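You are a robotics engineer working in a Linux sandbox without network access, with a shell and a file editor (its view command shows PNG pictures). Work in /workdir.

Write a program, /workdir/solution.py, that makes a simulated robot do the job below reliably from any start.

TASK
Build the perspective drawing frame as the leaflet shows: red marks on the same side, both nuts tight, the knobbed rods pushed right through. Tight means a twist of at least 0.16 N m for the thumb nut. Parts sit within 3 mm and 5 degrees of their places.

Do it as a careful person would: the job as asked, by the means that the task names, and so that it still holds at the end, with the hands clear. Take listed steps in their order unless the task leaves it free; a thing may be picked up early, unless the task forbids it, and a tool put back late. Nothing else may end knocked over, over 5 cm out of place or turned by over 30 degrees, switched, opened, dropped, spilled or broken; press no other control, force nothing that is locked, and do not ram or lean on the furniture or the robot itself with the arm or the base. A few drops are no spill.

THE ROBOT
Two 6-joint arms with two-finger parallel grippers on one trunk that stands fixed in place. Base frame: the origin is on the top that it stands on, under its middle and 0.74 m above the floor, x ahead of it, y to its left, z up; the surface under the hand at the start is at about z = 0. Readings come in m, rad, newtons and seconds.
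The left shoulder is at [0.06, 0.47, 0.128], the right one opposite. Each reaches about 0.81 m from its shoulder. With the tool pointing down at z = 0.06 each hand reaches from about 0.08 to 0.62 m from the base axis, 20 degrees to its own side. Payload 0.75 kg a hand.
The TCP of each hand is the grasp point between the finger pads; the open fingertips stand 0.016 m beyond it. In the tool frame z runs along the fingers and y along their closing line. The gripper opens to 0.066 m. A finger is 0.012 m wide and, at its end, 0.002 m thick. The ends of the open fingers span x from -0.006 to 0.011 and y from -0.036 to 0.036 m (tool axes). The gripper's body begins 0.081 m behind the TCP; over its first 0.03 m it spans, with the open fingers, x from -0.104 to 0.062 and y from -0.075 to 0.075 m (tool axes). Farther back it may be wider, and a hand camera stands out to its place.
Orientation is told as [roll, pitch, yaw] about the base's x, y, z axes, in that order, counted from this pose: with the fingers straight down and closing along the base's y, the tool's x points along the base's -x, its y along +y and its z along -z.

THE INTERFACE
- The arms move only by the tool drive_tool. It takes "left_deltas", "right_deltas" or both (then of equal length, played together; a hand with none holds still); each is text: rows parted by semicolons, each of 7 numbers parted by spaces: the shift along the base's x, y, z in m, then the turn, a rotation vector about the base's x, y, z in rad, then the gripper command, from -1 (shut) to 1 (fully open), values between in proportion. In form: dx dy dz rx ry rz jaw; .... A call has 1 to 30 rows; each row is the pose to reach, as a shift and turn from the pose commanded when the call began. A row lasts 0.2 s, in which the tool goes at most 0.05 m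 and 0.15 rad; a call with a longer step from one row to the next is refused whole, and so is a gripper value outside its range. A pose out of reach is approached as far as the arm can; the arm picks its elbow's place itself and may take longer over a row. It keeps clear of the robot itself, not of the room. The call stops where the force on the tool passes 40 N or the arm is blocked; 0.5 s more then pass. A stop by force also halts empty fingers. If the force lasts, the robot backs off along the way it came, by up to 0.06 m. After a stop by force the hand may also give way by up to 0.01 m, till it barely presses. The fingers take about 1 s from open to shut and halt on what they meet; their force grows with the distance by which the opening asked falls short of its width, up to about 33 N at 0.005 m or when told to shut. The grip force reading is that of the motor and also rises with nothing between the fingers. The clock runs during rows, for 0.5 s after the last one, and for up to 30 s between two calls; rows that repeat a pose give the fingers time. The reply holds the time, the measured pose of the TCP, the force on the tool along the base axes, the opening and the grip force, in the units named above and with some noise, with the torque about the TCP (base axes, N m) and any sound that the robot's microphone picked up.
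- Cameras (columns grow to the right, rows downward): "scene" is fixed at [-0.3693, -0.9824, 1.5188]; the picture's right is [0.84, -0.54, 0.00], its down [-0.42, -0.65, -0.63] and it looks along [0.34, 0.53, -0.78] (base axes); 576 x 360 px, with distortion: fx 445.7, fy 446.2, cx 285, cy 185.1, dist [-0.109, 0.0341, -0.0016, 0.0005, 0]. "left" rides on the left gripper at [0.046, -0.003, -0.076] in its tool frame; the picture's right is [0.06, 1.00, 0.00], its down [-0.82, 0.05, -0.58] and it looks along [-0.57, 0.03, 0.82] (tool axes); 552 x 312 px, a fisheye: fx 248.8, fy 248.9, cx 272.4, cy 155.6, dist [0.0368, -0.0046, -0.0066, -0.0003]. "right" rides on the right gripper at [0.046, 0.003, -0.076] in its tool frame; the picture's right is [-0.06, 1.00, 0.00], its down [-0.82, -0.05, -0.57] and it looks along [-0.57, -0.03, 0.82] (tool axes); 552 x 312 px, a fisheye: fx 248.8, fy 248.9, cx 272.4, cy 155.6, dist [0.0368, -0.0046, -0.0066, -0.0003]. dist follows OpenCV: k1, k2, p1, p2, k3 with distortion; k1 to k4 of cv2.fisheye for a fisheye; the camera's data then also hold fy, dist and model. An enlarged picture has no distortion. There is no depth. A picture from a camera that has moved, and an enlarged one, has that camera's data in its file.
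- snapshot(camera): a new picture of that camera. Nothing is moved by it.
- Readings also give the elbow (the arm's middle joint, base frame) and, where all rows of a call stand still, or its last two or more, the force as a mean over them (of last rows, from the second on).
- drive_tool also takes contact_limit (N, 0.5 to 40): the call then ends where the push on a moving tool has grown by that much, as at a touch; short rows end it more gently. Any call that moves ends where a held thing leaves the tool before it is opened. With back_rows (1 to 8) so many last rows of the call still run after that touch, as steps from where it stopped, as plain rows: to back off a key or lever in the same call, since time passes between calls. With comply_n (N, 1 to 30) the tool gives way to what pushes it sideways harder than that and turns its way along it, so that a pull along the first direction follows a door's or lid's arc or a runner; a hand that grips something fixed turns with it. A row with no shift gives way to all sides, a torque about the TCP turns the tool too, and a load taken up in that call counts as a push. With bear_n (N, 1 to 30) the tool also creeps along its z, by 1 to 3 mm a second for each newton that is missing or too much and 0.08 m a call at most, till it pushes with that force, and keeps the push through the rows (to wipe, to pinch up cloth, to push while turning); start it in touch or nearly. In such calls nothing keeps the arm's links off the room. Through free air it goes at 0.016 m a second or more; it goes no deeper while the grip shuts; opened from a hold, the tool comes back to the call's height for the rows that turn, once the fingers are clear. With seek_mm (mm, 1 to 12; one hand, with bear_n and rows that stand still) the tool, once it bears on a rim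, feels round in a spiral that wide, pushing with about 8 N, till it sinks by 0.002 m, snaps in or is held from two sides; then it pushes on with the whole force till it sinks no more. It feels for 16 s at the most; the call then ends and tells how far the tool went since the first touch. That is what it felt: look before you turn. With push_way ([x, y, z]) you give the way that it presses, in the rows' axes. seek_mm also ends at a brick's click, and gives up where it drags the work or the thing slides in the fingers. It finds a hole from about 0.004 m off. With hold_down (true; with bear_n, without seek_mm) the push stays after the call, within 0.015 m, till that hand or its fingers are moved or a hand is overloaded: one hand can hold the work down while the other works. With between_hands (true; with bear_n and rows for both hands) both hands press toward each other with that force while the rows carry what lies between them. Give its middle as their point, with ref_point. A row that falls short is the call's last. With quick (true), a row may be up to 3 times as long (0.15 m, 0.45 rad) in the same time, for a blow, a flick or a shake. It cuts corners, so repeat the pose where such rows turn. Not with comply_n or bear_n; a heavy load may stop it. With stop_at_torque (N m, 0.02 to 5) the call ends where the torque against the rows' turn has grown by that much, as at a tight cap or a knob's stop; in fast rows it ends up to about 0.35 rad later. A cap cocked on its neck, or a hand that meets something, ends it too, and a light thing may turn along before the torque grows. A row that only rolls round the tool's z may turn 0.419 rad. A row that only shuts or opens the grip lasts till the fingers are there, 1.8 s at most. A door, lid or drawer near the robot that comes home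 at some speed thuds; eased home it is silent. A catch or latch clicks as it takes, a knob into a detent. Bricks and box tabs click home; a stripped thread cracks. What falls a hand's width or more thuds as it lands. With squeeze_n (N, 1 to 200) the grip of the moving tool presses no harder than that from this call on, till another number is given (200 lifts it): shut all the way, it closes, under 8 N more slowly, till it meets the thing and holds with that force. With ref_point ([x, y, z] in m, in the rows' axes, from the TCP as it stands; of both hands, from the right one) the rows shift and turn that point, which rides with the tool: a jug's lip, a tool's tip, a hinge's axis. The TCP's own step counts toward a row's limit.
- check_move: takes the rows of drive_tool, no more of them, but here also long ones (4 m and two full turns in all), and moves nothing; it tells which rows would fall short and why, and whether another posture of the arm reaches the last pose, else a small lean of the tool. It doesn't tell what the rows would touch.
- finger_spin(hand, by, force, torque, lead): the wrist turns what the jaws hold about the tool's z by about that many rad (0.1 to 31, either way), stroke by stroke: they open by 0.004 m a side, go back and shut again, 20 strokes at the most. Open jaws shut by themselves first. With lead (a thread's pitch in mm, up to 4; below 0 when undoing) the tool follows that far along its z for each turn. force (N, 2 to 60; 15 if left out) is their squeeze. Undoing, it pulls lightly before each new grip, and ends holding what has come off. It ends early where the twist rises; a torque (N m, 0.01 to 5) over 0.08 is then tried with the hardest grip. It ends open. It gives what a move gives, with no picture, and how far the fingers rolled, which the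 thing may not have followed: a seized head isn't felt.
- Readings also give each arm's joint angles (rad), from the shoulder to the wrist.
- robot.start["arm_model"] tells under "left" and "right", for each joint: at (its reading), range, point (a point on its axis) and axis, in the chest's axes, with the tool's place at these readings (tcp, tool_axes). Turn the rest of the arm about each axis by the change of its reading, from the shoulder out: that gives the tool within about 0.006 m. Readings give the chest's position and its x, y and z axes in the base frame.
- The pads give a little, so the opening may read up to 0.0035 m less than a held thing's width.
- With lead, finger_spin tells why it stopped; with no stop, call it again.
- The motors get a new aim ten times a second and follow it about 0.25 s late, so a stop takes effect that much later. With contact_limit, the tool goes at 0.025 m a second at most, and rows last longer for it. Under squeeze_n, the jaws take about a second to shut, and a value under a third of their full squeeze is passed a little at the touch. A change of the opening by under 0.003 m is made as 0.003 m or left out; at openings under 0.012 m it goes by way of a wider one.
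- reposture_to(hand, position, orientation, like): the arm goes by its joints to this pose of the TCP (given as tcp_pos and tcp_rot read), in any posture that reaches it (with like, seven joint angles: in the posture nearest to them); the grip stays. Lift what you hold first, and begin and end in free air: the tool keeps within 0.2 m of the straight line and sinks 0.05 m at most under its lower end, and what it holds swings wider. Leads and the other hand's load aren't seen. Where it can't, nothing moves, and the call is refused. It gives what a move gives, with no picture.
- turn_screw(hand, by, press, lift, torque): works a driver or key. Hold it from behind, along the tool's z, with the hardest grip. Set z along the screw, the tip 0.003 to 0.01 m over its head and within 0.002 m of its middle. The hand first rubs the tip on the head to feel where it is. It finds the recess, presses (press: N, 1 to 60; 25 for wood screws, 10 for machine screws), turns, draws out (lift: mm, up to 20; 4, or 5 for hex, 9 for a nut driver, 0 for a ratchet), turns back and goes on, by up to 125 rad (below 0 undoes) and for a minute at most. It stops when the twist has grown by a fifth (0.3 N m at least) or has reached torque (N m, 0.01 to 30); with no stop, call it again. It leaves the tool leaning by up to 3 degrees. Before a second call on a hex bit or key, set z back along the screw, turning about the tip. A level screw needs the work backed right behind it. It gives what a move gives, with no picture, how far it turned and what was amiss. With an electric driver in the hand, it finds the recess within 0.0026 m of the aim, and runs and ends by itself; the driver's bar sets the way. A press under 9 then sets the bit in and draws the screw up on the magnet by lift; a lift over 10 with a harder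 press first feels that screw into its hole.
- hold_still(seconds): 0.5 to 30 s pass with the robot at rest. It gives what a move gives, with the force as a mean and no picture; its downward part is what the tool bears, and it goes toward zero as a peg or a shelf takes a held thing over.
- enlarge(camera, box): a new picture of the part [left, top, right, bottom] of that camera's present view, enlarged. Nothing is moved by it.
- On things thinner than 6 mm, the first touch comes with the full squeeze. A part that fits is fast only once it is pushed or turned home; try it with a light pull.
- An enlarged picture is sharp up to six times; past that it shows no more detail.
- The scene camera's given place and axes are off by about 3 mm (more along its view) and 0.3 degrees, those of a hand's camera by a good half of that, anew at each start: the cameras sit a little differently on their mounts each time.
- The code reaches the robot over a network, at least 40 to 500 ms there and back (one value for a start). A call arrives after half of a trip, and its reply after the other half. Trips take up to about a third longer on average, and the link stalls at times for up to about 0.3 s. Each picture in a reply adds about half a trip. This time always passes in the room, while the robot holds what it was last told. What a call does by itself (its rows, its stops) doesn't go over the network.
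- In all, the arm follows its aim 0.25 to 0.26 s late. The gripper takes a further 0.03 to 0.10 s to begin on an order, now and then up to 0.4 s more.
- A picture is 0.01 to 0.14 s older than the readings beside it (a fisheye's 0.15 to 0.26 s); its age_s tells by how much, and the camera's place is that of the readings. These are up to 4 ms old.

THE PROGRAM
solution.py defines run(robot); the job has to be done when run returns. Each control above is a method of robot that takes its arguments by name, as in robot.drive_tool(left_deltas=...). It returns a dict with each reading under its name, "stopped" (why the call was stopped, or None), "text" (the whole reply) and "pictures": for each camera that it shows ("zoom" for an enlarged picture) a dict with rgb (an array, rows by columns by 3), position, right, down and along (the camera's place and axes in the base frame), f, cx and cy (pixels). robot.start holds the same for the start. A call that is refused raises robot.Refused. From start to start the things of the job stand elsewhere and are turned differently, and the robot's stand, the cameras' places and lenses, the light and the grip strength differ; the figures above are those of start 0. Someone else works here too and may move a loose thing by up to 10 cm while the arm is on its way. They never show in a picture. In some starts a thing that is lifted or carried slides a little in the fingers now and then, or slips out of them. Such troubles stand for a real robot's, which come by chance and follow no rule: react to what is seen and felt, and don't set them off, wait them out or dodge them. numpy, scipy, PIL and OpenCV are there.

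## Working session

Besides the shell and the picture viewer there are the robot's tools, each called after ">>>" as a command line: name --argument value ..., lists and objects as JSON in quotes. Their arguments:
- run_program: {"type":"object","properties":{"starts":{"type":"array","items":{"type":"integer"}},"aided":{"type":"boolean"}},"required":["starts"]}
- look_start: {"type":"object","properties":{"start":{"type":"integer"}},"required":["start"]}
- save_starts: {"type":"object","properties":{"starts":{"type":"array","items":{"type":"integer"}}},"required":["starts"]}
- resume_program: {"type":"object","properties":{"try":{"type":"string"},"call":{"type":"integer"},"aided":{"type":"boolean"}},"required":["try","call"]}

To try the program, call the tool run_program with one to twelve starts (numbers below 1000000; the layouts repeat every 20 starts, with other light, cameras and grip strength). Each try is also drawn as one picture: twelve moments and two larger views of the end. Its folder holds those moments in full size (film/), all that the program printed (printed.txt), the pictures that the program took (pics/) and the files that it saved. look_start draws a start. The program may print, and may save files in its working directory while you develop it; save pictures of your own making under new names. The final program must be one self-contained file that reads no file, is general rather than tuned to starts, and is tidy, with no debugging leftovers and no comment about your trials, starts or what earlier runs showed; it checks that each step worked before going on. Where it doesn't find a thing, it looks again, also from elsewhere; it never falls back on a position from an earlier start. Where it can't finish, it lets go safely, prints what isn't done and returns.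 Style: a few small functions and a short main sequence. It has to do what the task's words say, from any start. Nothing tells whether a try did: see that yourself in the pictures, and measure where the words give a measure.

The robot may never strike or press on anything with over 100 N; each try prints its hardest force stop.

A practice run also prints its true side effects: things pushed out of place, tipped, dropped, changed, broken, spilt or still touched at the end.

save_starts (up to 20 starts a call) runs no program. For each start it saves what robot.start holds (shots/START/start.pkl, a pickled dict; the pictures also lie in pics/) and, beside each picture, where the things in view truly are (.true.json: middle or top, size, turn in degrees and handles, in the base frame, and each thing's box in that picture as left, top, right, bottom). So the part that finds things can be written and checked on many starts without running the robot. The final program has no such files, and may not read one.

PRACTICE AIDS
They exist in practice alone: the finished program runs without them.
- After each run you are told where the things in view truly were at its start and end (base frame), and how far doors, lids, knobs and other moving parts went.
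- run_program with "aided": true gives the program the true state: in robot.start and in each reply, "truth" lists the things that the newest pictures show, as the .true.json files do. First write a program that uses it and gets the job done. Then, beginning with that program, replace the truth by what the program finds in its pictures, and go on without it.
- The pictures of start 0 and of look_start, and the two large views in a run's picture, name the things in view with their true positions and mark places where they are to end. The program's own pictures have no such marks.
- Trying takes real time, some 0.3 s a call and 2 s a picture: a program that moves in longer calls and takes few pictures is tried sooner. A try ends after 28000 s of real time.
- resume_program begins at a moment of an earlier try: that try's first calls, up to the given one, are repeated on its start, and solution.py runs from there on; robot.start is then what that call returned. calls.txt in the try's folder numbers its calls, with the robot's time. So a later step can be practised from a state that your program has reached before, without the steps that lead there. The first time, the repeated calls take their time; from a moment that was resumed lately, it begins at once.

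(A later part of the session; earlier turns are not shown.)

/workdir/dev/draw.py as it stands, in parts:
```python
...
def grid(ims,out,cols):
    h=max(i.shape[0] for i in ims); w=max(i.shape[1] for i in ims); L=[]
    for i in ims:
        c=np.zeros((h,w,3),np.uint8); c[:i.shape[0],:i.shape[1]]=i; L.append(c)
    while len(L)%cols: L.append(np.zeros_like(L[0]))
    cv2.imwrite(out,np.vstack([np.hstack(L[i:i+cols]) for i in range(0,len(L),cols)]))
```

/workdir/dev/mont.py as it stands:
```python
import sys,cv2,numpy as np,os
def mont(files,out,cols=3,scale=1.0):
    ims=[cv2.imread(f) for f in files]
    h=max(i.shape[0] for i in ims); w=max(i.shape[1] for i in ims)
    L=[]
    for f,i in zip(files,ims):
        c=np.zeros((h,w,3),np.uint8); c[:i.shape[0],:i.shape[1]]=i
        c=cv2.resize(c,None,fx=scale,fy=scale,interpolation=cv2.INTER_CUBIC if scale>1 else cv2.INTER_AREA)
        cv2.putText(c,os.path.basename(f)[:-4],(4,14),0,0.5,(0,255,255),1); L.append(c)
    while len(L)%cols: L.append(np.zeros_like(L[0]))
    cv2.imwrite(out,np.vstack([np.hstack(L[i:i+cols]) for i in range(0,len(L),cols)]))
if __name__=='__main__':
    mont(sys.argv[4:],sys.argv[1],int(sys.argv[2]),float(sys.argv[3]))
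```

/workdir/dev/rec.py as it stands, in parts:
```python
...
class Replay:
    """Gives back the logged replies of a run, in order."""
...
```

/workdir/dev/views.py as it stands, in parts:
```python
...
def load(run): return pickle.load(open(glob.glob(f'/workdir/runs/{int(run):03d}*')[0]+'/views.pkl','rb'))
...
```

```bash
cd /workdir && cat > dev/tr.sh <<'E'
#!/bin/bash
# tr.sh run from to [nofit]
awk -v a=$2 -v b=$3 '{n=substr($1,2)+0; if(n>=a&&n<=b)print}' /workdir/runs/$1*/trace.txt | cut -c1-${W:-190}
E
chmod +x dev/tr.sh; dev/tr.sh 014_start5 28 200 | grep -v 'fit@.* stand' | cut -c1-170 | head -150
```

```text
[28 85s]    r n6 to (200.0 -420.0 290.0) miss (1.0 -1.2 0.8)(-0.1 -0.4 0.1) F(2.6 -0.8 2.1) op 66.0  
[29 91s]    l n24 to (414.1 117.7 113.0) miss (-8.6 3.3 -12.2)(1.3 2.6 -0.6) F(-4.2 3.1 -0.5) op 66.0  
[30 91s]    fit@30 board 1.00x365 moved (1.6 1.2 -0.6)(0.2 -0.2 0.2) 
[31 93s]    l n5 to (414.0 117.7 73.0) miss (-0.4 -1.1 0.5)(0.1 0.1 -0.4) F(-0.8 0.0 0.9) op 66.0  
[32 93s]    fit@32 board 0.99x366 moved (0.5 0.3 0.1)(0.0 -0.1 0.2) 
[33 95s]    l n3 to (413.9 118.1 61.0) miss (-0.9 -0.1 0.6)(0.1 -0.3 -0.1) F(1.1 -0.7 2.5) op 66.0  
[34 96s]    l n2 to (413.9 118.1 61.0) miss (-1.9 -0.2 -1.2)(0.1 0.3 -0.3) F(-4.5 3.3 0.8) op 66.0  
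[35 98s]    l n2 to (413.9 118.1 61.0) miss (-0.6 -0.1 -1.3)(0.2 -0.1 -0.2) F(-0.9 0.3 -3.0) op 66.0  
[36 99s]    l n2 to (413.9 118.1 61.0) miss (-0.5 -0.1 -1.0)(0.2 -0.2 -0.3) F(2.9 -1.7 -3.0) op 66.0  
[37 101s]    l n4 to (413.9 118.1 43.0) miss (-1.1 0.6 1.6)(0.1 -0.3 -0.2) F(0.9 -0.4 3.2) op 66.0  
[39 105s]    l n8 to (325.3 128.5 44.6) miss (1.3 6.7 -0.4)(-0.3 0.4 0.1) F(13.0 4.9 -4.4) op 59.8 push 
[40 106s]    l n1 to (326.6 135.2 44.1) miss (-0.1 0.7 0.2)(-0.3 0.1 -0.1) F(1.1 -3.3 -4.4) op 59.8 push 
[42 109s]    l n6 to (326.5 134.2 116.4) miss (-2.3 -1.3 1.1)(-1.1 -0.3 -0.4) F(0.2 -0.5 -3.0) op 66.0  
[43 109s]    fit@43 board 1.00x321 moved (2.7 -3.3 -0.6)(0.1 0.0 0.5) 
[43 109s] pull -> board (327.1 12.3 22.2) yaw -70.0 z (-0.0 -0.0 1.0)
[43 109s] pull right (300.1 2.4) -70 to (218.7 21.0) -91 tilt 0
[44 116s]    l n23 to (200.0 420.0 290.0) miss (5.0 2.4 5.7)(0.1 -2.4 1.3) F(0.7 -0.9 -1.6) op 66.0  
[46 123s]    r n30 to (400.8 -69.4 114.0) miss (-9.9 2.0 -13.7)(-2.2 2.5 -0.2) F(-5.5 -7.3 -1.0) op 66.0  
[47 123s]    fit@47 board 0.96x308 moved (0.8 2.3 0.0)(0.2 0.0 -0.3) 
[48 125s]    r n5 to (401.0 -68.5 74.0) miss (-3.5 -3.0 -6.4)(-1.0 0.7 0.9) F(5.3 6.2 -0.3) op 66.0  
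[49 125s]    fit@49 board 0.98x326 moved (-0.2 -0.0 -0.3)(-0.0 0.1 -0.0) 
[50 127s]    r n2 to (400.9 -68.5 62.0) miss (-1.9 -1.3 -0.1)(-0.5 0.2 0.4) F(-1.1 -0.4 0.0) op 66.0  
[51 128s]    r n2 to (400.9 -68.5 62.0) miss (-0.6 0.4 -0.6)(0.0 -0.1 0.3) F(-2.0 -1.0 0.6) op 66.0  
[52 129s]    r n2 to (400.9 -68.5 62.0) miss (-0.8 -0.0 -0.6)(-0.1 0.0 0.3) F(-0.9 -1.7 -0.2) op 66.0  
[53 131s]    r n2 to (400.9 -68.5 62.0) miss (-0.8 -0.2 -0.4)(-0.1 0.0 0.3) F(-2.7 -1.5 -0.9) op 66.0  
[54 132s]    r n4 to (400.9 -68.5 44.0) miss (-0.9 -0.2 1.3)(0.1 -0.1 0.3) F(-0.4 -0.6 1.5) op 66.0  
[56 138s]    r n14 to (286.6 -80.8 45.1) miss (8.8 -10.7 -3.4)(-0.0 0.3 -2.3) F(15.8 -5.0 0.3) op 59.8 push 
[57 139s]    r n1 to (295.3 -91.5 41.6) miss (-6.4 4.2 0.0)(0.7 0.0 0.4) F(1.2 6.1 -0.3) op 60.0 push 
[59 143s]    r n6 to (289.2 -87.4 111.8) miss (-1.4 -1.2 -2.0)(0.2 0.0 0.3) F(-0.3 0.0 -3.1) op 66.0  
[60 143s]    fit@60 board 1.00x189 moved (2.3 -4.5 -0.2)(-0.0 0.0 -1.1) 
[60 143s] pull -> board (255.7 13.2 22.2) yaw -94.0 z (-0.0 0.0 1.0)
[60 143s] install ===== upright
[60 143s] fetch upright (350.1 366.2 80.3) yaw -97.3 z (-0.0 -0.0 1.0) by left tilt 16 w 26 cost 1.1 cpu 34
[61 150s]    r n24 to (200.0 -420.0 290.0) miss (2.4 -3.2 7.6)(0.5 -3.0 -1.1) F(2.5 -0.3 2.1) op 66.0  
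[62 161s]    l n25 to (352.0 381.2 152.9) miss (-3.8 -2.3 -3.4)(0.7 2.5 -0.5) F(1.5 -0.2 1.9) op 43.9  
[63 161s]    fit@63 upright 0.96x230 moved (-0.4 0.1 0.5)(-0.0 -0.3 0.1) 
[64 163s]    l n3 to (351.0 377.1 138.5) miss (-2.0 0.2 1.9)(0.1 0.4 -0.2) F(4.5 -1.1 0.4) op 43.9  
[65 163s]    fit@65 upright 0.90x276 moved (0.0 -0.0 -0.1)(-0.0 -0.0 0.0) 
[66 165s]    l n4 to (350.5 373.0 124.1) miss (-1.4 1.6 -1.3)(0.1 0.4 0.3) F(0.3 0.7 2.1) op 43.9  
[67 166s]    l n2 to (350.5 373.0 124.1) miss (-1.3 -0.2 -1.1)(-0.1 0.3 0.0) F(-3.0 0.7 0.3) op 43.9  
[68 168s]    l n4 to (349.7 366.2 100.1) miss (-0.0 1.4 -0.6)(0.0 0.2 0.0) F(0.5 0.4 2.2) op 43.9  
[69 169s]    l n2 to (349.7 366.2 100.1) miss (-0.5 -0.8 1.8)(-0.2 -0.1 0.0) F(3.8 0.5 -0.7) op 43.9  
[70 170s] fetch -> opening 25.1
[71 173s]    l n7 to (349.0 365.7 142.2) miss (-2.6 -0.2 -2.2)(0.0 0.4 -0.6) F(-0.1 -0.3 -4.4) op 25.1  
[73 183s]    l n39 to (285.5 -81.1 162.8) miss (-1.2 -6.3 -5.0)(-0.9 0.5 0.1) F(-4.2 10.4 -3.5) op 25.1  
[74 183s]    fit@74 board 1.00x187 moved (-0.7 1.2 -1.1)(0.2 0.1 -0.0) 
[74 183s]    fit@74 upright 0.91x190 moved (-0.1 -0.9 0.1)(-0.5 0.2 -0.2) 
[74 183s] look -> True off (8.7 -0.9 50.5)(-0.6 -1.6 0.1)
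[75 185s]    l n3 to (285.2 -80.1 144.8) miss (0.4 -0.3 -3.5)(0.4 0.1 -0.0) F(3.7 -6.1 0.0) op 25.1  
[76 185s]    fit@76 board 0.93x109 moved (-0.0 0.3 0.1)(-0.1 0.0 0.0) 
[76 185s]    fit@76 upright 0.72x171 moved (0.0 -0.1 -0.1)(0.1 -0.0 0.0) 
[76 185s] look -> True off (-1.1 0.0 32.4)(-0.1 0.6 0.1)
[77 187s]    l n2 to (285.1 -79.6 135.9) miss (-2.1 -0.6 -2.8)(0.2 0.4 -0.4) F(3.2 -8.4 -0.1) op 25.1  
[78 188s]    l n2 to (285.1 -79.6 135.9) miss (-0.7 0.3 -2.7)(0.2 0.4 -0.2) F(2.4 -4.6 -1.3) op 25.1  
[79 189s]    l n2 to (285.1 -79.6 135.9) miss (1.5 -1.1 2.7)(-0.6 -0.3 0.1) F(4.2 -10.7 1.4) op 25.1  
[80 190s]    l n2 to (285.1 -79.6 135.9) miss (0.3 -0.1 1.7)(-0.2 -0.2 0.0) F(1.2 -3.5 0.6) op 25.1  
[80 190s] aim -> (0.3 0.5 28.7)(0.2 -0.2 0.0)
[81 192s]    l n4 to (285.1 -79.6 123.9) miss (-0.2 -1.8 8.5)(-1.2 -0.3 -0.1) F(3.0 -5.2 11.2) op 25.1 push 
[81 192s] feel (3, 0.002) at (3.3 0.4 23.6)(0.4 -1.2 -0.1)
[82 198s]    l n25 to (285.1 -79.6 132.4) miss (-0.6 1.5 0.1)(0.1 0.0 -0.3) F(2.5 -8.2 4.4) op 25.1 push 
[83 199s]    l n3 to (285.1 -79.6 123.9) miss (-0.8 -0.9 8.3)(-1.0 -0.1 -0.2) F(1.8 -4.7 11.0) op 25.1 push 
[83 199s] feel (4, 0.004) at (2.2 -0.5 23.3)(0.1 -1.0 -0.2)
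[84 205s]    l n25 to (285.1 -79.6 132.1) miss (-1.0 1.0 0.1)(0.0 0.1 -0.1) F(1.8 -7.9 5.7) op 25.1 push 
[85 207s]    l n3 to (285.1 -79.6 123.9) miss (-1.2 0.5 8.2)(-0.8 0.0 0.1) F(0.2 -2.4 9.6) op 25.1 push 
[85 207s] advance -> 15 False (0.5 -1.1 23.2)(0.1 -0.8 0.1)
[86 208s]    l n5 to (285.1 -79.6 162.9) miss (-0.7 0.9 1.6)(-0.2 0.0 -0.2) F(-4.7 9.6 -3.2) op 25.1  
[87 208s]    fit@87 board 0.90x160 moved (0.0 -0.1 0.1)(-0.0 -0.0 0.0) 
[87 208s]    fit@87 upright 0.93x195 moved (0.0 1.2 1.0)(6.7 -0.4 -0.2) 
[87 208s] look -> True off (-9.1 -1.2 57.0)(-0.2 6.6 -0.3)
[88 211s]    l n5 to (285.2 -78.5 143.9) miss (-0.0 0.2 -3.3)(0.5 0.0 -0.4) F(3.9 -9.8 1.0) op 25.1  
[89 211s]    fit@89 board 0.93x110 moved (-0.2 0.3 -0.2)(0.0 0.0 0.0) 
[89 211s]    fit@89 upright 0.66x174 moved (0.1 -0.1 -0.1)(0.0 -0.0 0.4) 
[89 211s] look -> True off (-1.5 -0.3 32.6)(-0.1 0.5 0.0)
[90 212s]    l n2 to (285.1 -78.3 134.9) miss (-1.6 0.6 -1.0)(-0.1 0.1 -0.1) F(3.4 -9.1 0.5) op 25.1  
[91 214s]    l n2 to (285.1 -78.3 134.9) miss (0.2 1.5 1.4)(-0.0 0.1 0.1) F(-3.8 6.8 -1.2) op 25.1  
[92 215s]    l n2 to (285.1 -78.3 134.9) miss (0.3 1.1 3.8)(-0.1 0.1 0.1) F(-3.8 7.5 -1.5) op 25.1  
[93 216s]    l n2 to (285.1 -78.3 134.9) miss (1.0 1.0 1.5)(-0.1 -0.2 0.1) F(1.4 -2.1 1.6) op 25.1  
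[93 216s] aim -> (-1.0 1.1 28.5)(0.2 -0.0 0.1)
[94 218s]    l n4 to (285.1 -78.3 122.9) miss (0.7 -1.4 8.7)(-1.0 -0.1 0.2) F(1.5 -3.6 10.5) op 25.1 push 
[94 218s] feel (3, 0.002) at (2.6 1.0 23.7)(0.2 -1.0 0.2)
[95 224s]    l n25 to (285.1 -78.3 131.6) miss (0.1 1.3 0.1)(0.4 0.0 0.1) F(2.9 -8.4 3.0) op 25.1 push 
[96 225s]    l n3 to (285.1 -78.3 122.9) miss (-0.3 -1.1 8.3)(-0.9 0.0 0.2) F(0.5 -2.1 8.2) op 25.1 push 
[96 225s] feel (4, 0.004) at (2.2 -0.2 23.4)(0.0 -0.9 0.2)
[97 231s]    l n25 to (285.1 -78.3 131.3) miss (-0.2 0.2 0.2)(0.2 0.1 0.1) F(3.1 -7.8 3.8) op 25.1 push 
[98 232s]    l n3 to (285.1 -78.3 122.9) miss (-0.4 -1.4 8.1)(-0.8 -0.1 0.1) F(2.5 -3.6 8.7) op 25.1 push 
[98 232s] advance -> 15 False (2.4 -0.1 23.1)(0.2 -0.7 0.1)
[99 234s]    l n5 to (285.1 -78.3 161.9) miss (-1.2 -0.2 3.8)(-0.3 0.1 -0.1) F(-3.8 7.8 -2.9) op 25.1  
[100 234s]    fit@100 board 0.76x178 moved (0.1 0.2 0.0)(0.0 0.0 0.0) 
[100 234s]    fit@100 upright 0.84x199 moved (0.1 1.6 0.3)(9.5 -0.5 0.1) 
[100 234s] look -> True off (-10.3 -2.0 58.6)(-0.3 9.3 0.0)
[101 237s]    l n7 to (285.3 -76.6 143.4) miss (0.3 0.6 0.3)(0.2 0.0 -0.3) F(4.0 -7.9 -0.2) op 25.1  
[102 237s]    fit@102 board 0.84x124 moved (-0.1 -0.3 0.0)(-0.0 -0.0 -0.0) 
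[102 237s]    fit@102 upright 0.63x174 moved (0.0 -0.1 -0.1)(-0.0 -0.0 0.2) 
[102 237s] look -> True off (-2.3 0.2 35.9)(-0.1 0.3 -0.1)
[103 239s]    l n3 to (285.2 -76.5 134.5) miss (0.4 1.7 -0.8)(0.1 -0.0 0.3) F(2.1 -2.6 0.5) op 25.1  
[104 240s]    l n2 to (285.2 -76.5 134.5) miss (-1.3 1.4 0.8)(0.0 0.2 -0.2) F(-1.8 1.5 -1.1) op 25.1  
[105 241s]    l n2 to (285.2 -76.5 134.5) miss (1.0 0.7 2.6)(-0.0 -0.3 0.2) F(-1.5 3.6 -1.1) op 25.1  
[106 242s]    l n2 to (285.2 -76.5 134.5) miss (-0.6 -0.3 3.4)(-0.4 0.0 -0.2) F(-1.4 1.8 -0.8) op 25.1  
[106 242s] aim -> (0.8 -0.6 30.5)(0.0 -0.4 -0.2)
[107 244s]    l n5 to (285.2 -76.5 122.5) miss (-0.2 -1.8 8.0)(-1.3 -0.1 0.2) F(1.9 -4.7 8.4) op 25.1 push 
[107 244s] feel (3, 0.002) at (3.4 0.3 23.0)(0.2 -1.3 0.2)
[108 250s]    l n25 to (285.2 -76.5 130.5) miss (-1.1 0.9 0.3)(0.4 -0.3 -0.3) F(3.3 -5.3 -0.1) op 25.1 push 
[109 252s]    l n3 to (285.2 -76.5 122.5) miss (-0.3 -1.2 7.9)(-0.8 -0.0 -0.1) F(0.7 -2.2 7.4) op 25.1 push 
[109 252s] feel (4, 0.004) at (2.1 -0.1 22.9)(0.1 -0.8 -0.1)
[110 258s]    l n25 to (285.2 -76.5 130.4) miss (0.1 -0.6 -0.1)(0.0 -0.1 -0.1) F(3.3 -7.0 2.1) op 25.1 push 
[111 259s]    l n3 to (285.2 -76.5 122.5) miss (0.4 -1.6 7.7)(-0.7 -0.1 0.1) F(0.8 -2.8 7.3) op 25.1 push 
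[111 259s] advance -> 15 False (2.4 0.8 22.7)(0.2 -0.7 0.1)
[112 261s]    l n5 to (285.2 -76.5 161.5) miss (-0.0 -0.6 1.5)(-0.1 0.0 0.1) F(1.0 -1.9 -3.2) op 25.1  
[112 261s] TROUBLE in install the upright does not go into its seat
[114 264s]    l n3 to (285.9 -60.6 192.5) miss (-1.0 -1.1 3.7)(-0.3 -0.3 -0.2) F(2.7 -5.8 0.9) op 66.0  
[116 279s]    l n31 to (200.0 420.0 290.0) miss (-0.4 3.6 6.3)(-0.3 -3.5 0.7) F(1.0 -1.8 2.7) op 66.0  
[118 281s]    r n3 to (199.4 -423.8 326.3) miss (2.8 2.5 -2.2)(-0.3 0.9 0.1) F(-0.8 -2.0 -3.7) op 66.0  
[119 283s]    r n4 to (200.0 -420.0 290.0) miss (-1.3 0.2 1.8)(0.3 -0.8 0.0) F(1.6 1.1 2.9) op 66.0  
[119 283s] cpu 49.46038048
```

```bash
cd /workdir/runs/014_start5 && python3 ../../dev/mont.py ../../v/a.png 4 0.8 o0074.jpg o0076.jpg o0089.jpg o0102.jpg
```

```text
(no output)
```

```bash
cd /workdir; dev/tr.sh 014_start11 28 300 | grep -v -E '^\[[0-9]+ [0-9]+s\]    (fit|[lr] n)' | cut -c1-150; echo; dev/tr.sh 014_start10 28 500 | grep -v -E '^\[[0-9]+ [0-9]+s\]    (fit|[lr] n)' | grep -v 'look ->' | cut -c1-420
```

```text
[43 104s] pull -> board (243.9 36.3 22.2) yaw -94.2 z (0.0 -0.0 1.0)
[43 104s] install ===== upright
[43 104s] fetch upright (312.5 365.4 80.3) yaw -88.4 z (0.0 0.0 1.0) by left tilt 16 w 26 cost 0.5 cpu 32
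[51 120s] fetch -> opening 25.6
[55 132s] look -> True off (4.9 -0.8 45.7)(0.2 -1.0 -0.2)
[57 134s] look -> True off (3.5 -1.4 37.5)(-0.0 -0.3 -0.1)
[61 139s] aim -> (-1.3 0.3 24.1)(-0.1 0.4 0.0)
[62 141s] advance -> 15 True (-1.4 -0.1 10.5)(-0.2 0.5 0.3)
[63 142s] advance -> 0 True (-1.5 -0.6 -0.4)(-0.1 0.3 0.1)
[64 142s] look -> True off (0.1 -0.3 0.1)(0.1 -0.8 0.2)
[67 147s] install -> done
[67 147s] install ===== upright
[67 147s] fetch upright (315.3 300.4 80.3) yaw -88.5 z (0.0 0.0 1.0) by left tilt 0 w 26 cost 0.0 cpu 35
[75 161s] fetch -> opening 25.8
[78 167s] look -> True off (1.1 0.3 49.4)(0.5 0.0 0.0)
[80 169s] look -> True off (4.0 -1.8 36.5)(0.0 -0.4 -0.1)
[84 174s] aim -> (0.8 -1.3 26.8)(0.1 0.0 -0.2)
[85 175s] feel (3, 0.002) at (2.5 -0.0 23.1)(0.4 -0.5 -0.4)
[87 182s] feel (4, 0.004) at (1.8 -0.8 23.0)(0.3 -0.5 -0.3)
[89 190s] advance -> 15 False (2.1 -0.3 22.7)(0.4 -0.6 -0.5)
[91 192s] look -> True off (-1.9 -5.1 56.7)(-2.4 1.4 -0.3)
[93 193s] look -> True off (1.2 -0.3 36.7)(-0.1 -0.1 -0.2)
[97 199s] aim -> (0.1 0.1 27.5)(0.0 0.0 0.1)
[98 200s] advance -> 15 True (-1.1 -0.2 13.6)(-0.0 0.3 -0.1)
[99 202s] advance -> 0 True (-1.2 -0.4 -0.5)(-0.1 0.3 -0.2)
[100 202s] look -> True off (-0.1 -0.3 -0.1)(0.2 -0.3 -0.0)
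[103 206s] install -> done
[103 206s] install ===== rod
[103 206s] fetch rod (244.2 368.6 85.0) yaw -88.5 z (0.0 -0.0 1.0) by left tilt 8 w 5 cost 0.1 cpu 37
[112 226s] fetch -> opening 3.6
[116 238s] look -> True off (-11.4 -5.1 45.9)(1.5 2.3 0.2)
[118 240s] look -> True off (0.9 -0.3 35.9)(0.4 -1.2 0.0)
[122 245s] aim -> (0.1 -0.4 26.3)(-0.1 -0.1 0.1)
[123 247s] advance -> 14 True (0.4 -0.6 11.0)(-0.2 -0.1 -0.1)
[124 248s] advance -> 0 True (3.2 -0.3 -0.4)(-0.1 -0.5 -0.2)
[125 248s] look -> True off (-2.3 -0.1 -1.0)(0.0 1.6 -0.2)
[128 253s] install -> done
[128 253s] install ===== rod
[128 253s] fetch rod (245.0 324.1 85.0) yaw -88.4 z (0.0 -0.0 1.0) by left tilt 0 w 5 cost 0.0 cpu 40
[136 268s] fetch -> opening 3.6
[139 278s] look -> True off (-5.1 2.0 48.7)(-0.6 1.5 -0.4)
[141 279s] look -> True off (1.9 1.0 31.3)(-0.2 -0.4 -0.3)
[145 284s] aim -> (-0.5 -0.2 25.5)(-0.2 0.2 0.2)
[146 286s] advance -> 14 True (-0.9 -0.1 12.1)(-0.2 0.3 0.2)
[147 288s] advance -> 0 True (-2.1 0.0 -0.8)(-0.1 0.4 0.2)
[148 288s] look -> True off (-4.3 -0.8 -1.0)(-0.2 0.9 0.1)
[151 292s] install -> done
[151 292s] install ===== rod
[151 292s] fetch rod (246.1 279.2 85.0) yaw -88.4 z (0.0 0.0 1.0) by left tilt 0 w 5 cost 0.0 cpu 42
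[160 308s] fetch -> opening 3.5
[163 317s] look -> True off (7.8 -1.3 47.6)(0.6 -1.8 0.3)
[165 319s] look -> True off (-1.7 -0.1 34.7)(-0.3 0.9 0.1)
[169 324s] aim -> (0.9 -0.2 25.3)(-0.1 0.1 0.0)
[170 325s] advance -> 14 True (0.1 -0.1 14.9)(-0.0 0.1 -0.5)
[171 327s] advance -> 0 True (0.7 0.4 -0.7)(0.0 0.1 -0.4)
[172 327s] look -> True off (3.1 1.4 -0.5)(0.4 -0.8 -0.5)
[175 331s] install -> done
[175 331s] install ===== rail
[175 331s] fetch rail (190.7 -328.3 8.0) yaw 104.5 z (-0.0 0.0 1.0) by right tilt 0 w 34 cost 2.6 cpu 44
[185 352s] fetch -> opening 33.7
[189 364s] look -> True off (-9.1 3.4 37.8)(-2.8 0.8 1.4)
[191 366s] look -> False off (-7.7 -1.4 22.6)(-1.4 0.5 0.8)
[195 371s] aim -> (-0.7 -1.4 23.8)(-0.6 -0.1 0.3)
[196 372s] advance -> 16 True (-1.4 -0.1 11.1)(-0.3 -0.4 0.2)
[197 374s] advance -> 7 True (-1.5 0.1 7.4)(-0.1 0.2 0.2)
[198 375s] feel (3, 0.002) at (0.1 -0.5 5.8)(0.2 0.7 0.2)
[200 382s] feel (4, 0.004) at (0.4 0.1 5.5)(0.1 0.6 0.4)
[202 389s] advance -> 0 False (0.4 0.1 5.2)(0.2 0.4 0.4)
[204 392s] look -> True off (-1.9 0.9 55.5)(-0.6 6.8 -0.7)
[204 392s] TROUBLE in aim a pose is out of the right arm's reach
[204 392s] TROUBLE in install a pose is out of the right arm's reach
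[208 397s] cpu 46.510047697000005

[39 107s] pull -> board (225.3 137.0 22.2) yaw 7.5 z (0.0 0.0 1.0)
[39 107s] pull left (229.1 108.4) 8 to (240.2 4.1) -40 tilt 0
[53 134s] pull -> board (248.3 100.1 22.2) yaw -11.9 z (-0.0 -0.0 1.0)
[53 134s] pull left (242.4 71.9) -12 to (239.6 12.5) -38 tilt 0
[67 156s] pull -> board (254.6 38.6 22.2) yaw -39.2 z (-0.0 -0.0 1.0)
[67 156s] pull left (236.4 16.3) -39 to (282.0 30.2) -62 tilt 30
[83 187s] pull -> board (286.7 46.9 22.2) yaw -56.7 z (-0.0 -0.0 1.0)
[83 187s] pull right (262.7 31.2) -57 to (170.3 57.1) -65 tilt 0
[100 222s] pull -> board (251.3 45.7 22.2) yaw -65.4 z (-0.0 -0.0 1.0)
[100 222s] pull right (225.1 33.7) -65 to (180.8 52.0) -69 tilt 0
[113 242s] pull -> board (216.2 52.9 22.2) yaw -71.6 z (0.0 0.0 1.0)
[113 242s] pull left (188.9 43.8) -72 to (218.4 23.4) -88 tilt 0
[126 270s] pull -> board (242.2 38.7 22.2) yaw -84.7 z (0.0 -0.0 1.0)
[126 270s] install ===== upright
[126 270s] fetch upright (291.6 386.4 80.3) yaw -120.8 z (-0.0 0.0 1.0) by left tilt 16 w 26 cost 0.5 cpu 40
[135 289s] fetch -> opening 25.5
[145 308s] aim -> (0.1 -0.2 27.7)(-0.0 -0.0 0.0)
[146 310s] advance -> 15 True (1.0 0.3 15.3)(-0.0 -0.3 0.2)
[147 312s] advance -> 0 True (0.9 0.7 -0.5)(-0.1 -0.1 0.1)
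[151 318s] install -> done
[151 318s] install ===== upright
[151 318s] fetch upright (258.6 330.0 80.3) yaw -120.7 z (-0.0 -0.0 1.0) by left tilt 0 w 26 cost 0.0 cpu 42
[160 336s] fetch -> opening 25.5
[169 352s] aim -> (-0.1 0.1 26.5)(-0.0 -0.0 0.2)
[170 353s] advance -> 15 True (-0.4 0.1 13.8)(0.0 -0.1 0.2)
[171 355s] advance -> 0 True (-0.1 0.0 -0.8)(0.1 -0.0 -0.1)
[175 361s] install -> done
[175 361s] install ===== rod
[175 361s] fetch rod (234.0 426.1 85.0) yaw -120.5 z (-0.0 -0.0 1.0) by left tilt 8 w 5 cost 0.1 cpu 44
[184 379s] fetch -> opening 3.8
[193 397s] aim -> (0.4 0.6 26.6)(-0.0 -0.1 0.1)
[194 399s] feel (3, 0.002) at (2.4 0.8 16.2)(0.0 -0.5 0.1)
[196 406s] advance -> 14 True (0.6 1.0 10.1)(0.0 -0.1 0.0)
[197 408s] advance -> 0 True (0.4 0.8 -0.2)(0.0 -0.1 0.1)
[201 414s] install -> done
[201 414s] install ===== rod
[201 414s] fetch rod (210.7 386.8 85.0) yaw -120.4 z (-0.0 -0.0 1.0) by left tilt 0 w 5 cost 0.0 cpu 46
[211 433s] fetch -> opening 3.5
[221 453s] aim -> (0.1 -2.5 24.2)(-0.2 0.3 -0.2)
[222 455s] feel (3, 0.002) at (2.9 -3.4 23.1)(-0.4 -1.2 -0.1)
[224 463s] feel (4, 0.004) at (2.6 -3.4 22.9)(-0.3 -1.0 -0.3)
[226 470s] advance -> 14 False (6.0 -5.5 21.9)(-0.5 -1.4 -0.4)
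[232 478s] aim -> (-0.1 -0.2 26.6)(-0.1 0.0 0.1)
[233 480s] advance -> 14 True (-1.6 0.3 12.8)(-0.0 0.1 -0.1)
[234 482s] advance -> 0 True (-2.0 0.9 -2.0)(0.1 0.2 0.1)
[238 488s] install -> done
[238 488s] install ===== rod
[238 488s] fetch rod (187.6 348.3 85.0) yaw -120.3 z (-0.0 -0.0 1.0) by left tilt 0 w 5 cost 0.0 cpu 48
[247 506s] fetch -> opening 3.5
[256 524s] aim -> (0.3 -0.2 25.7)(0.1 0.1 0.0)
[257 526s] feel (3, 0.002) at (4.6 -1.7 22.9)(-0.5 -1.4 0.1)
[259 534s] advance -> 14 True (-0.2 -0.5 11.7)(-0.0 0.1 -0.0)
[260 535s] advance -> 0 True (1.6 -1.9 -1.3)(-0.2 0.1 0.0)
[264 541s] install -> done
[264 541s] install ===== rail
[264 541s] fetch rail (160.9 -240.1 8.0) yaw 48.5 z (0.0 0.0 1.0) by right tilt 0 w 34 cost 2.7 cpu 50
[274 563s] fetch -> opening 33.3
[283 581s] aim -> (-0.5 0.7 27.1)(0.0 0.1 0.1)
[284 583s] advance -> 16 True (-0.4 0.2 13.1)(-0.1 -0.1 -0.3)
[285 585s] feel (3, 0.002) at (0.4 -0.6 13.8)(0.5 0.8 0.0)
[287 592s] advance -> 7 True (0.6 -0.2 3.2)(-0.0 -0.3 0.0)
[288 594s] advance -> 0 True (0.4 -0.6 -0.1)(0.0 0.0 0.1)
[292 599s] install -> done
[292 599s] install ===== nut
[292 599s] fetch nut (500.1 -232.7 8.5) yaw -26.5 z (-0.0 -0.0 1.0) by right tilt 0 w 24 cost 2.1 cpu 53
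[301 617s] fetch -> opening 21.3
[308 632s] aim -> (-0.5 0.4 11.2)(0.2 -0.2 -0.3)
[310 696s] None time: 696.2 | left_tcp_pos: [0.1927, 0.4274, 0.2912] | left_tcp_rot: [0.023, -0.047, 0.043] | left_force: [-0.3, 0.3, 0.1] | left_mean force: [0.12, -0.08, 0.2] | left_torque
[311 759s] None time: 759.3 | left_tcp_pos: [0.1927, 0.4274, 0.2912] | left_tcp_rot: [0.022, -0.047, 0.042] | left_force: [-0.6, 0.5, 0.9] | left_mean force: [-0.03, 0.15, 0.08] | left_torqu
[312 828s] None time: 828.5 | left_tcp_pos: [0.1927, 0.4274, 0.2912] | left_tcp_rot: [0.022, -0.047, 0.042] | left_force: [-0.3, -0.9, -0.7] | left_mean force: [0.13, 0.04, 0.14] | left_torq
[316 834s] install -> done
[316 834s] install ===== nut
[316 834s] fetch nut (450.8 73.6 8.5) yaw 2.9 z (-0.0 0.0 1.0) by left tilt 0 w 24 cost 2.1 cpu 56
[328 864s] fetch -> opening 22.7
[335 880s] aim -> (0.0 -0.7 11.3)(0.1 0.0 -0.0)
[337 956s] None time: 955.6 | left_tcp_pos: [0.2732, 0.1392, 0.1897] | left_tcp_rot: [-0.053, -0.047, 2.203] | left_force: [0.5, -2.1, 1.3] | left_mean force: [0.9, -1.84, 1.11] | left_torqu
[338 1030s] None time: 1029.8 | left_tcp_pos: [0.2711, 0.1381, 0.19] | left_tcp_rot: [-0.056, -0.063, 2.197] | left_force: [-0.9, 0.6, 0.2] | left_mean force: [0.03, -0.05, 0.72] | left_torq
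[339 1099s] the grip shut on nothing time: 1099.2 | left_tcp_pos: [0.268, 0.1501, 0.1852] | left_tcp_rot: [-0.121, -0.085, 2.59] | left_force: [-1.8, 4.0, 2.6] | left_mean force: [-1.79, 3.9
[343 1104s] install -> done
[343 1104s] install ===== knobbed rod
[343 1104s] fetch knobbed rod (422.5 -274.3 20.8) yaw -158.3 z (-0.3 -1.0 0.0) by right tilt -45 w 15 cost 2.2 cpu 59
[354 1134s] fetch -> opening 14.3
[363 1147s] aim -> (-0.5 -1.6 214.8)(-0.4 0.0 0.3)
[364 1149s] advance -> 200 True (0.3 -3.7 197.7)(-0.3 0.1 -0.7)
[366 1158s] feel (3, 0.002) at (3.9 -3.2 38.1)(-0.2 -0.5 -0.4)
[368 1165s] advance -> 35 True (3.0 -3.2 36.4)(-0.3 -0.2 -0.3)
[369 1167s] feel (3, 0.002) at (4.0 -1.8 28.1)(-0.2 -0.7 -0.5)
[371 1175s] feel (4, 0.004) at (4.2 0.3 28.3)(0.1 -0.6 -0.8)
[373 1183s] advance -> 20 False (4.6 -1.2 28.3)(-0.1 -0.6 -0.6)
[381 1198s] aim -> (-2.9 2.0 214.0)(0.3 0.4 0.1)
[382 1200s] advance -> 200 True (0.2 -2.2 198.3)(-0.2 0.2 -0.6)
[384 1208s] feel (3, 0.002) at (3.0 -2.4 39.2)(-0.2 -0.3 -0.6)
[386 1216s] feel (4, 0.004) at (4.5 -2.4 38.7)(-0.2 -0.6 -0.7)
[388 1224s] advance -> 35 False (4.7 -2.8 38.3)(-0.0 -0.5 -0.5)
[396 1239s] aim -> (-0.6 -0.0 214.4)(-0.0 0.2 0.1)
[397 1241s] advance -> 200 True (-1.4 -2.0 198.6)(-0.2 0.3 0.0)
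[399 1249s] feel (3, 0.002) at (0.7 -0.7 38.1)(-0.1 -0.2 -0.1)
[401 1257s] feel (4, 0.004) at (0.4 -0.2 37.4)(0.0 -0.0 -0.4)
[403 1264s] advance -> 35 False (0.9 -1.0 38.3)(-0.0 -0.1 -0.4)
[404 1271s] TROUBLE in install the knobbed rod does not go into its seat
[410 1285s] cpu 60.918727334
```

View /workdir/v/a.png

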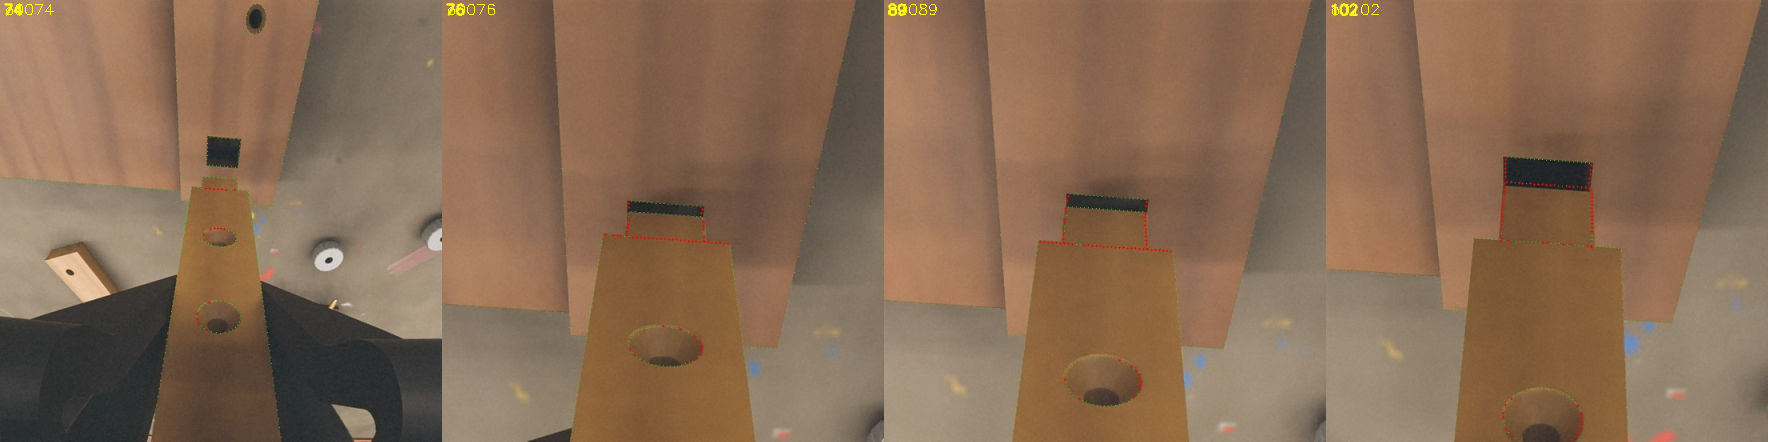

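```bash
cd /workdir && python3 - <<'E'
import cv2,numpy as np,sys
sys.path.insert(0,'dev')
from rec import *
R=Replay('014_start5')
ims=[]
for k,(x,y) in ((74,(222,165)),(76,(225,220)),(102,(222,200))):
    im=cv2.imread(R.log[k][2]['pictures']['zoom']['file']); s=im.shape[0]/442; h=int((40 if k==74 else 75)*s); x,y=int(x*s),int(y*s)
    c=im[y-h:y+h,x-h:x+h].astype(np.float32); c=255*(c/c.max())**0.7
    ims.append(cv2.resize(c.astype(np.uint8),(500,500),interpolation=cv2.INTER_CUBIC)); print(im.shape,R.log[k][2]['pictures']['zoom']['f'])
grid(ims,'v/a.png',3)
E
cat runs/014_start10/printed.txt | head; python3 - <<'E'
import pickle
L=pickle.load(open('/workdir/runs/014_start10/log.pkl','rb'))
for k in (310,311,312,337,338,339):
    t=L[k][2]['text']; print(k,L[k][1],[x for x in t.split('\n') if not any(x.startswith(p) for p in ('left_','right_','chest','time'))], {a:b for a,b in L[k][2].items() if a not in ('text','pictures','truth') and not a.startswith(('left_','right_','chest'))})
    s=L[k][1]['hand']; print('   ',L[k][2][s+'_tcp_pos'],L[k][2][s+'_tcp_rot'],L[k][2][s+'_opening'],L[k][2][s+'_joint angles'])
for k in (309,336): print(k,L[k][2]['right_tcp_pos'],L[k][2]['left_tcp_pos'])
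E
```

```text
(552, 552, 3) 352.4
(552, 552, 3) 780.6
(552, 552, 3) 786.3
Not done: the knobbed rod does not go into its seat
310 {'hand': 'right', 'by': 31, 'force': 15, 'torque': 0.25, 'lead': 1.0} ['stops so far: 3, the hardest at 40 N', 'fingers rolled: 9.425', 'strokes: 7'] {'stopped': None, 'time': 696.2, 'stops so far': '3, the hardest at 40 N', 'fingers rolled': 9.425, 'strokes': 7}
    [0.2812, -0.0371, 0.203] [-0.012, -0.007, -1.635] 0.0343 [1.094, 0.475, 0.0, 0.977, 0.009, 1.698, 2.731]
311 {'hand': 'right', 'by': 31, 'force': 15, 'torque': 0.25, 'lead': 1.0} ['stops so far: 3, the hardest at 40 N', 'fingers rolled: 5.306', 'strokes: 6'] {'stopped': None, 'time': 759.3, 'stops so far': '3, the hardest at 40 N', 'fingers rolled': 5.306, 'strokes': 6}
    [0.2843, -0.042, 0.2036] [-0.023, 0.003, -1.423] 0.0343 [1.08, 0.463, 0.0, 0.997, 0.021, 1.691, 2.503]
312 {'hand': 'right', 'by': 31, 'force': 15, 'torque': 0.25, 'lead': 1.0} ['stops so far: 3, the hardest at 40 N', 'fingers rolled: 8.604', 'strokes: 4'] {'stopped': None, 'time': 828.5, 'stops so far': '3, the hardest at 40 N', 'fingers rolled': 8.604, 'strokes': 4}
    [0.2845, -0.0393, 0.1932] [-0.021, -0.002, -1.726] 0.0661 [1.082, 0.468, 0.0, 1.023, 0.021, 1.66, 2.81]
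337 {'hand': 'left', 'by': 31, 'force': 15, 'torque': 0.25, 'lead': 1.0} ['stops so far: 3, the hardest at 40 N', 'fingers rolled: 3.019', 'strokes: 5'] {'stopped': None, 'time': 955.6, 'stops so far': '3, the hardest at 40 N', 'fingers rolled': 3.019, 'strokes': 5}
    [0.2732, 0.1392, 0.1897] [-0.053, -0.047, 2.203] 0.0661 [1.021, 0.154, 0.0, 1.504, -0.047, 1.534, -3.058]
338 {'hand': 'left', 'by': 31, 'force': 15, 'torque': 0.25, 'lead': 1.0} ['stops so far: 3, the hardest at 40 N', 'fingers rolled: 0.052', 'strokes: 3'] {'stopped': None, 'time': 1029.8, 'stops so far': '3, the hardest at 40 N', 'fingers rolled': 0.052, 'strokes': 3}
    [0.2711, 0.1381, 0.19] [-0.056, -0.063, 2.197] 0.0655 [1.03, 0.164, 0.0, 1.492, -0.051, 1.552, -3.056]
339 {'hand': 'left', 'by': 31, 'force': 15, 'torque': 0.25, 'lead': 1.0} ['stops so far: 3, the hardest at 40 N', 'fingers rolled: 0.559', 'strokes: 1', 'stopped: the grip shut on nothing'] {'stopped': 'the grip shut on nothing', 'time': 1099.2, 'stops so far': '3, the hardest at 40 N', 'fingers rolled': 0.559, 'strokes': 1}
    [0.268, 0.1501, 0.1852] [-0.121, -0.085, 2.59] 0.0 [1.03, 0.169, 0.0, 1.506, -0.068, 1.599, -2.667]
309 [0.2839, -0.0399, 0.1998] [0.1927, 0.4274, 0.2912]
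336 [0.1994, -0.4157, 0.2824] [0.2743, 0.1393, 0.1973]
```

View /workdir/v/a.png

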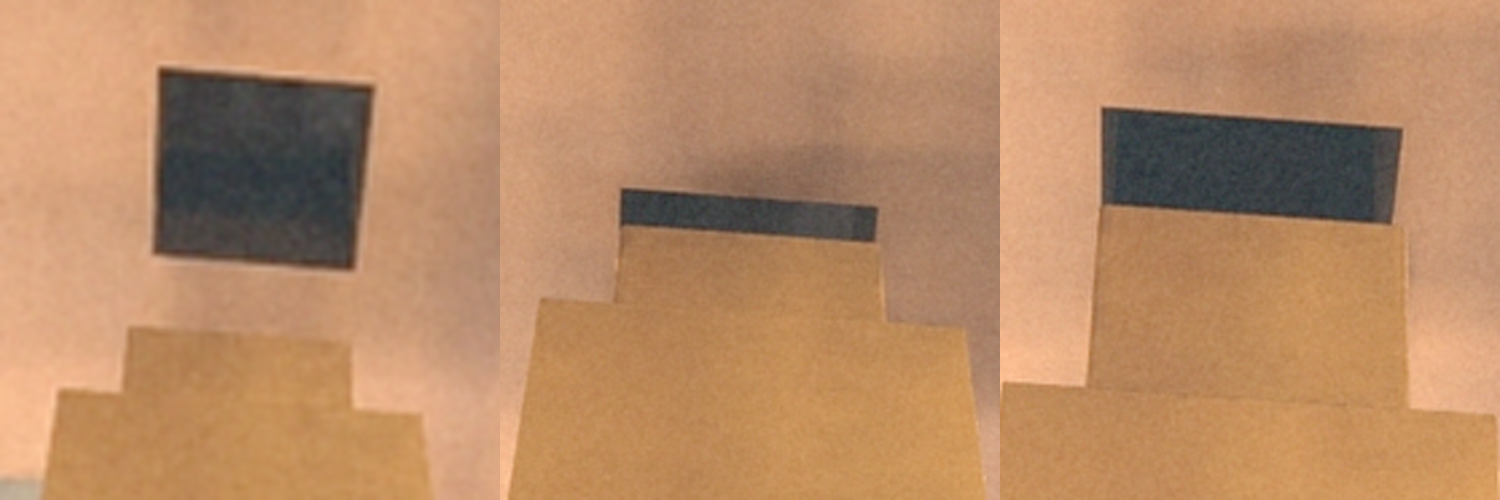

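```bash
cd /workdir; sed -n '305,345p' runs/014_start10/calls.txt | cut -c1-260; dev/tr.sh 014_start10 308 316; dev/tr.sh 014_start10 334 343
```

```text
305 628.4 s drive_tool
306 628.7 s enlarge
307 630.6 s drive_tool
308 632.0 s drive_tool
309 633.7 s drive_tool
310 696.2 s finger_spin
311 759.3 s finger_spin
312 828.5 s finger_spin
313 830.3 s drive_tool
314 831.7 s drive_tool
315 834.3 s drive_tool
316 834.6 s enlarge
317 842.7 s drive_tool
318 844.4 s drive_tool
319 851.5 s drive_tool
320 853.9 s drive_tool
321 854.1 s enlarge
322 856.0 s drive_tool
323 856.3 s enlarge
324 858.3 s drive_tool
325 859.7 s drive_tool
326 861.6 s drive_tool
327 863.0 s drive_tool
328 864.5 s drive_tool
329 866.8 s drive_tool
330 874.1 s drive_tool
331 874.4 s enlarge
332 876.8 s drive_tool
333 877.1 s enlarge
334 878.7 s drive_tool
335 880.1 s drive_tool
336 881.7 s drive_tool
337 955.6 s finger_spin
338 1029.8 s finger_spin
339 1099.2 s finger_spin
340 1100.4 s drive_tool
341 1101.6 s drive_tool
342 1104.2 s drive_tool
343 1104.5 s enlarge
344 1111.9 s drive_tool
345 1117.3 s drive_tool
[308 632s]    r n2 to (286.7 -45.0 206.3) miss (0.7 0.2 0.2)(-0.3 -0.0 -0.3) F(-2.0 -7.3 -3.6) op 21.3  
[308 632s] aim -> (-0.5 0.4 11.2)(0.2 -0.2 -0.3)
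[309 634s]    r n3 to (286.7 -45.0 201.3) miss (-0.7 -1.0 -2.0)(-0.7 0.3 -0.2) F(4.3 7.1 3.5) op 21.3 push 
[310 696s] None time: 696.2 | left_tcp_pos: [0.1927, 0.4274, 0.2912] | left_tcp_rot: [0.023, -0.047, 0.043] | left_force: [-0.3, 0.3, 0.1] | left_mean force: [0.12, -0.08, 0.2] | left_torque
[311 759s] None time: 759.3 | left_tcp_pos: [0.1927, 0.4274, 0.2912] | left_tcp_rot: [0.022, -0.047, 0.042] | left_force: [-0.6, 0.5, 0.9] | left_mean force: [-0.03, 0.15, 0.08] | left_torqu
[312 828s] None time: 828.5 | left_tcp_pos: [0.1927, 0.4274, 0.2912] | left_tcp_rot: [0.022, -0.047, 0.042] | left_force: [-0.3, -0.9, -0.7] | left_mean force: [0.13, 0.04, 0.14] | left_torq
[313 830s]    r n1 to (286.6 -45.5 192.7) miss (0.6 -0.4 0.2)(-0.1 -0.2 -0.1) F(0.7 3.4 -0.2) op 21.0 push 
[315 834s]    r n8 to (287.4 -44.1 248.0) miss (1.7 0.5 3.9)(0.3 -0.3 -0.2) F(-4.9 -7.7 -3.9) op 39.2  
[316 834s]    fit@316 board 1.00x56 moved (1.0 0.1 0.4)(0.1 -0.0 0.0) 
[316 834s]    fit@316 upright 0.00x0 moved (0.0 0.0 0.0)(0.0 0.0 0.0) REJECTED
[316 834s]    fit@316 nut 0.79x119 moved (-0.4 -0.7 -0.6)(0.3 -0.1 -0.0) 
[316 834s] install -> done
[316 834s] install ===== nut
[316 834s] fetch nut (450.8 73.6 8.5) yaw 2.9 z (-0.0 0.0 1.0) by left tilt 0 w 24 cost 2.1 cpu 56
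[334 879s]    l n2 to (271.1 133.0 203.9) miss (-1.2 0.1 0.8)(-0.0 -0.1 -0.0) F(3.0 -5.4 1.0) op 22.7  
[335 880s]    l n2 to (271.1 133.0 203.9) miss (0.4 0.6 0.3)(-0.1 0.1 -0.0) F(-1.5 1.7 -0.8) op 22.7  
[335 880s] aim -> (0.0 -0.7 11.3)(0.1 0.0 -0.0)
[336 882s]    l n3 to (271.1 133.0 198.9) miss (0.7 -0.5 0.6)(-0.1 -0.0 0.2) F(2.1 -1.4 11.2) op 22.7 push 
[337 956s] None time: 955.6 | left_tcp_pos: [0.2732, 0.1392, 0.1897] | left_tcp_rot: [-0.053, -0.047, 2.203] | left_force: [0.5, -2.1, 1.3] | left_mean force: [0.9, -1.84, 1.11] | left_torqu
[338 1030s] None time: 1029.8 | left_tcp_pos: [0.2711, 0.1381, 0.19] | left_tcp_rot: [-0.056, -0.063, 2.197] | left_force: [-0.9, 0.6, 0.2] | left_mean force: [0.03, -0.05, 0.72] | left_torq
[339 1099s] the grip shut on nothing time: 1099.2 | left_tcp_pos: [0.268, 0.1501, 0.1852] | left_tcp_rot: [-0.121, -0.085, 2.59] | left_force: [-1.8, 4.0, 2.6] | left_mean force: [-1.79, 3.9
[340 1100s]    l n1 to (265.3 143.3 186.5) miss (-0.0 0.0 0.1)(-0.0 -0.0 -0.0) F(-1.6 4.9 1.7) op 0.0 push 
[342 1104s]    l n8 to (267.5 137.1 241.4) miss (1.0 -3.0 -4.1)(0.0 0.1 -0.3) F(-3.1 5.3 -3.2) op 17.8  
[343 1104s]    fit@343 board 0.32x44 moved (0.1 -1.1 0.5)(-0.1 -0.0 -0.0) REJECTED
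[343 1104s]    fit@343 upright 0.00x0 moved (0.0 0.0 0.0)(0.0 0.0 0.0) REJECTED
[343 1104s]    fit@343 nut 0.64x159 moved (5.8 -3.2 1.8)(-0.5 -0.3 0.3) 
[343 1104s] install -> done
[343 1104s] install ===== knobbed rod
[343 1104s] fetch knobbed rod (422.5 -274.3 20.8) yaw -158.3 z (-0.3 -1.0 0.0) by right tilt -45 w 15 cost 2.2 cpu 59
```

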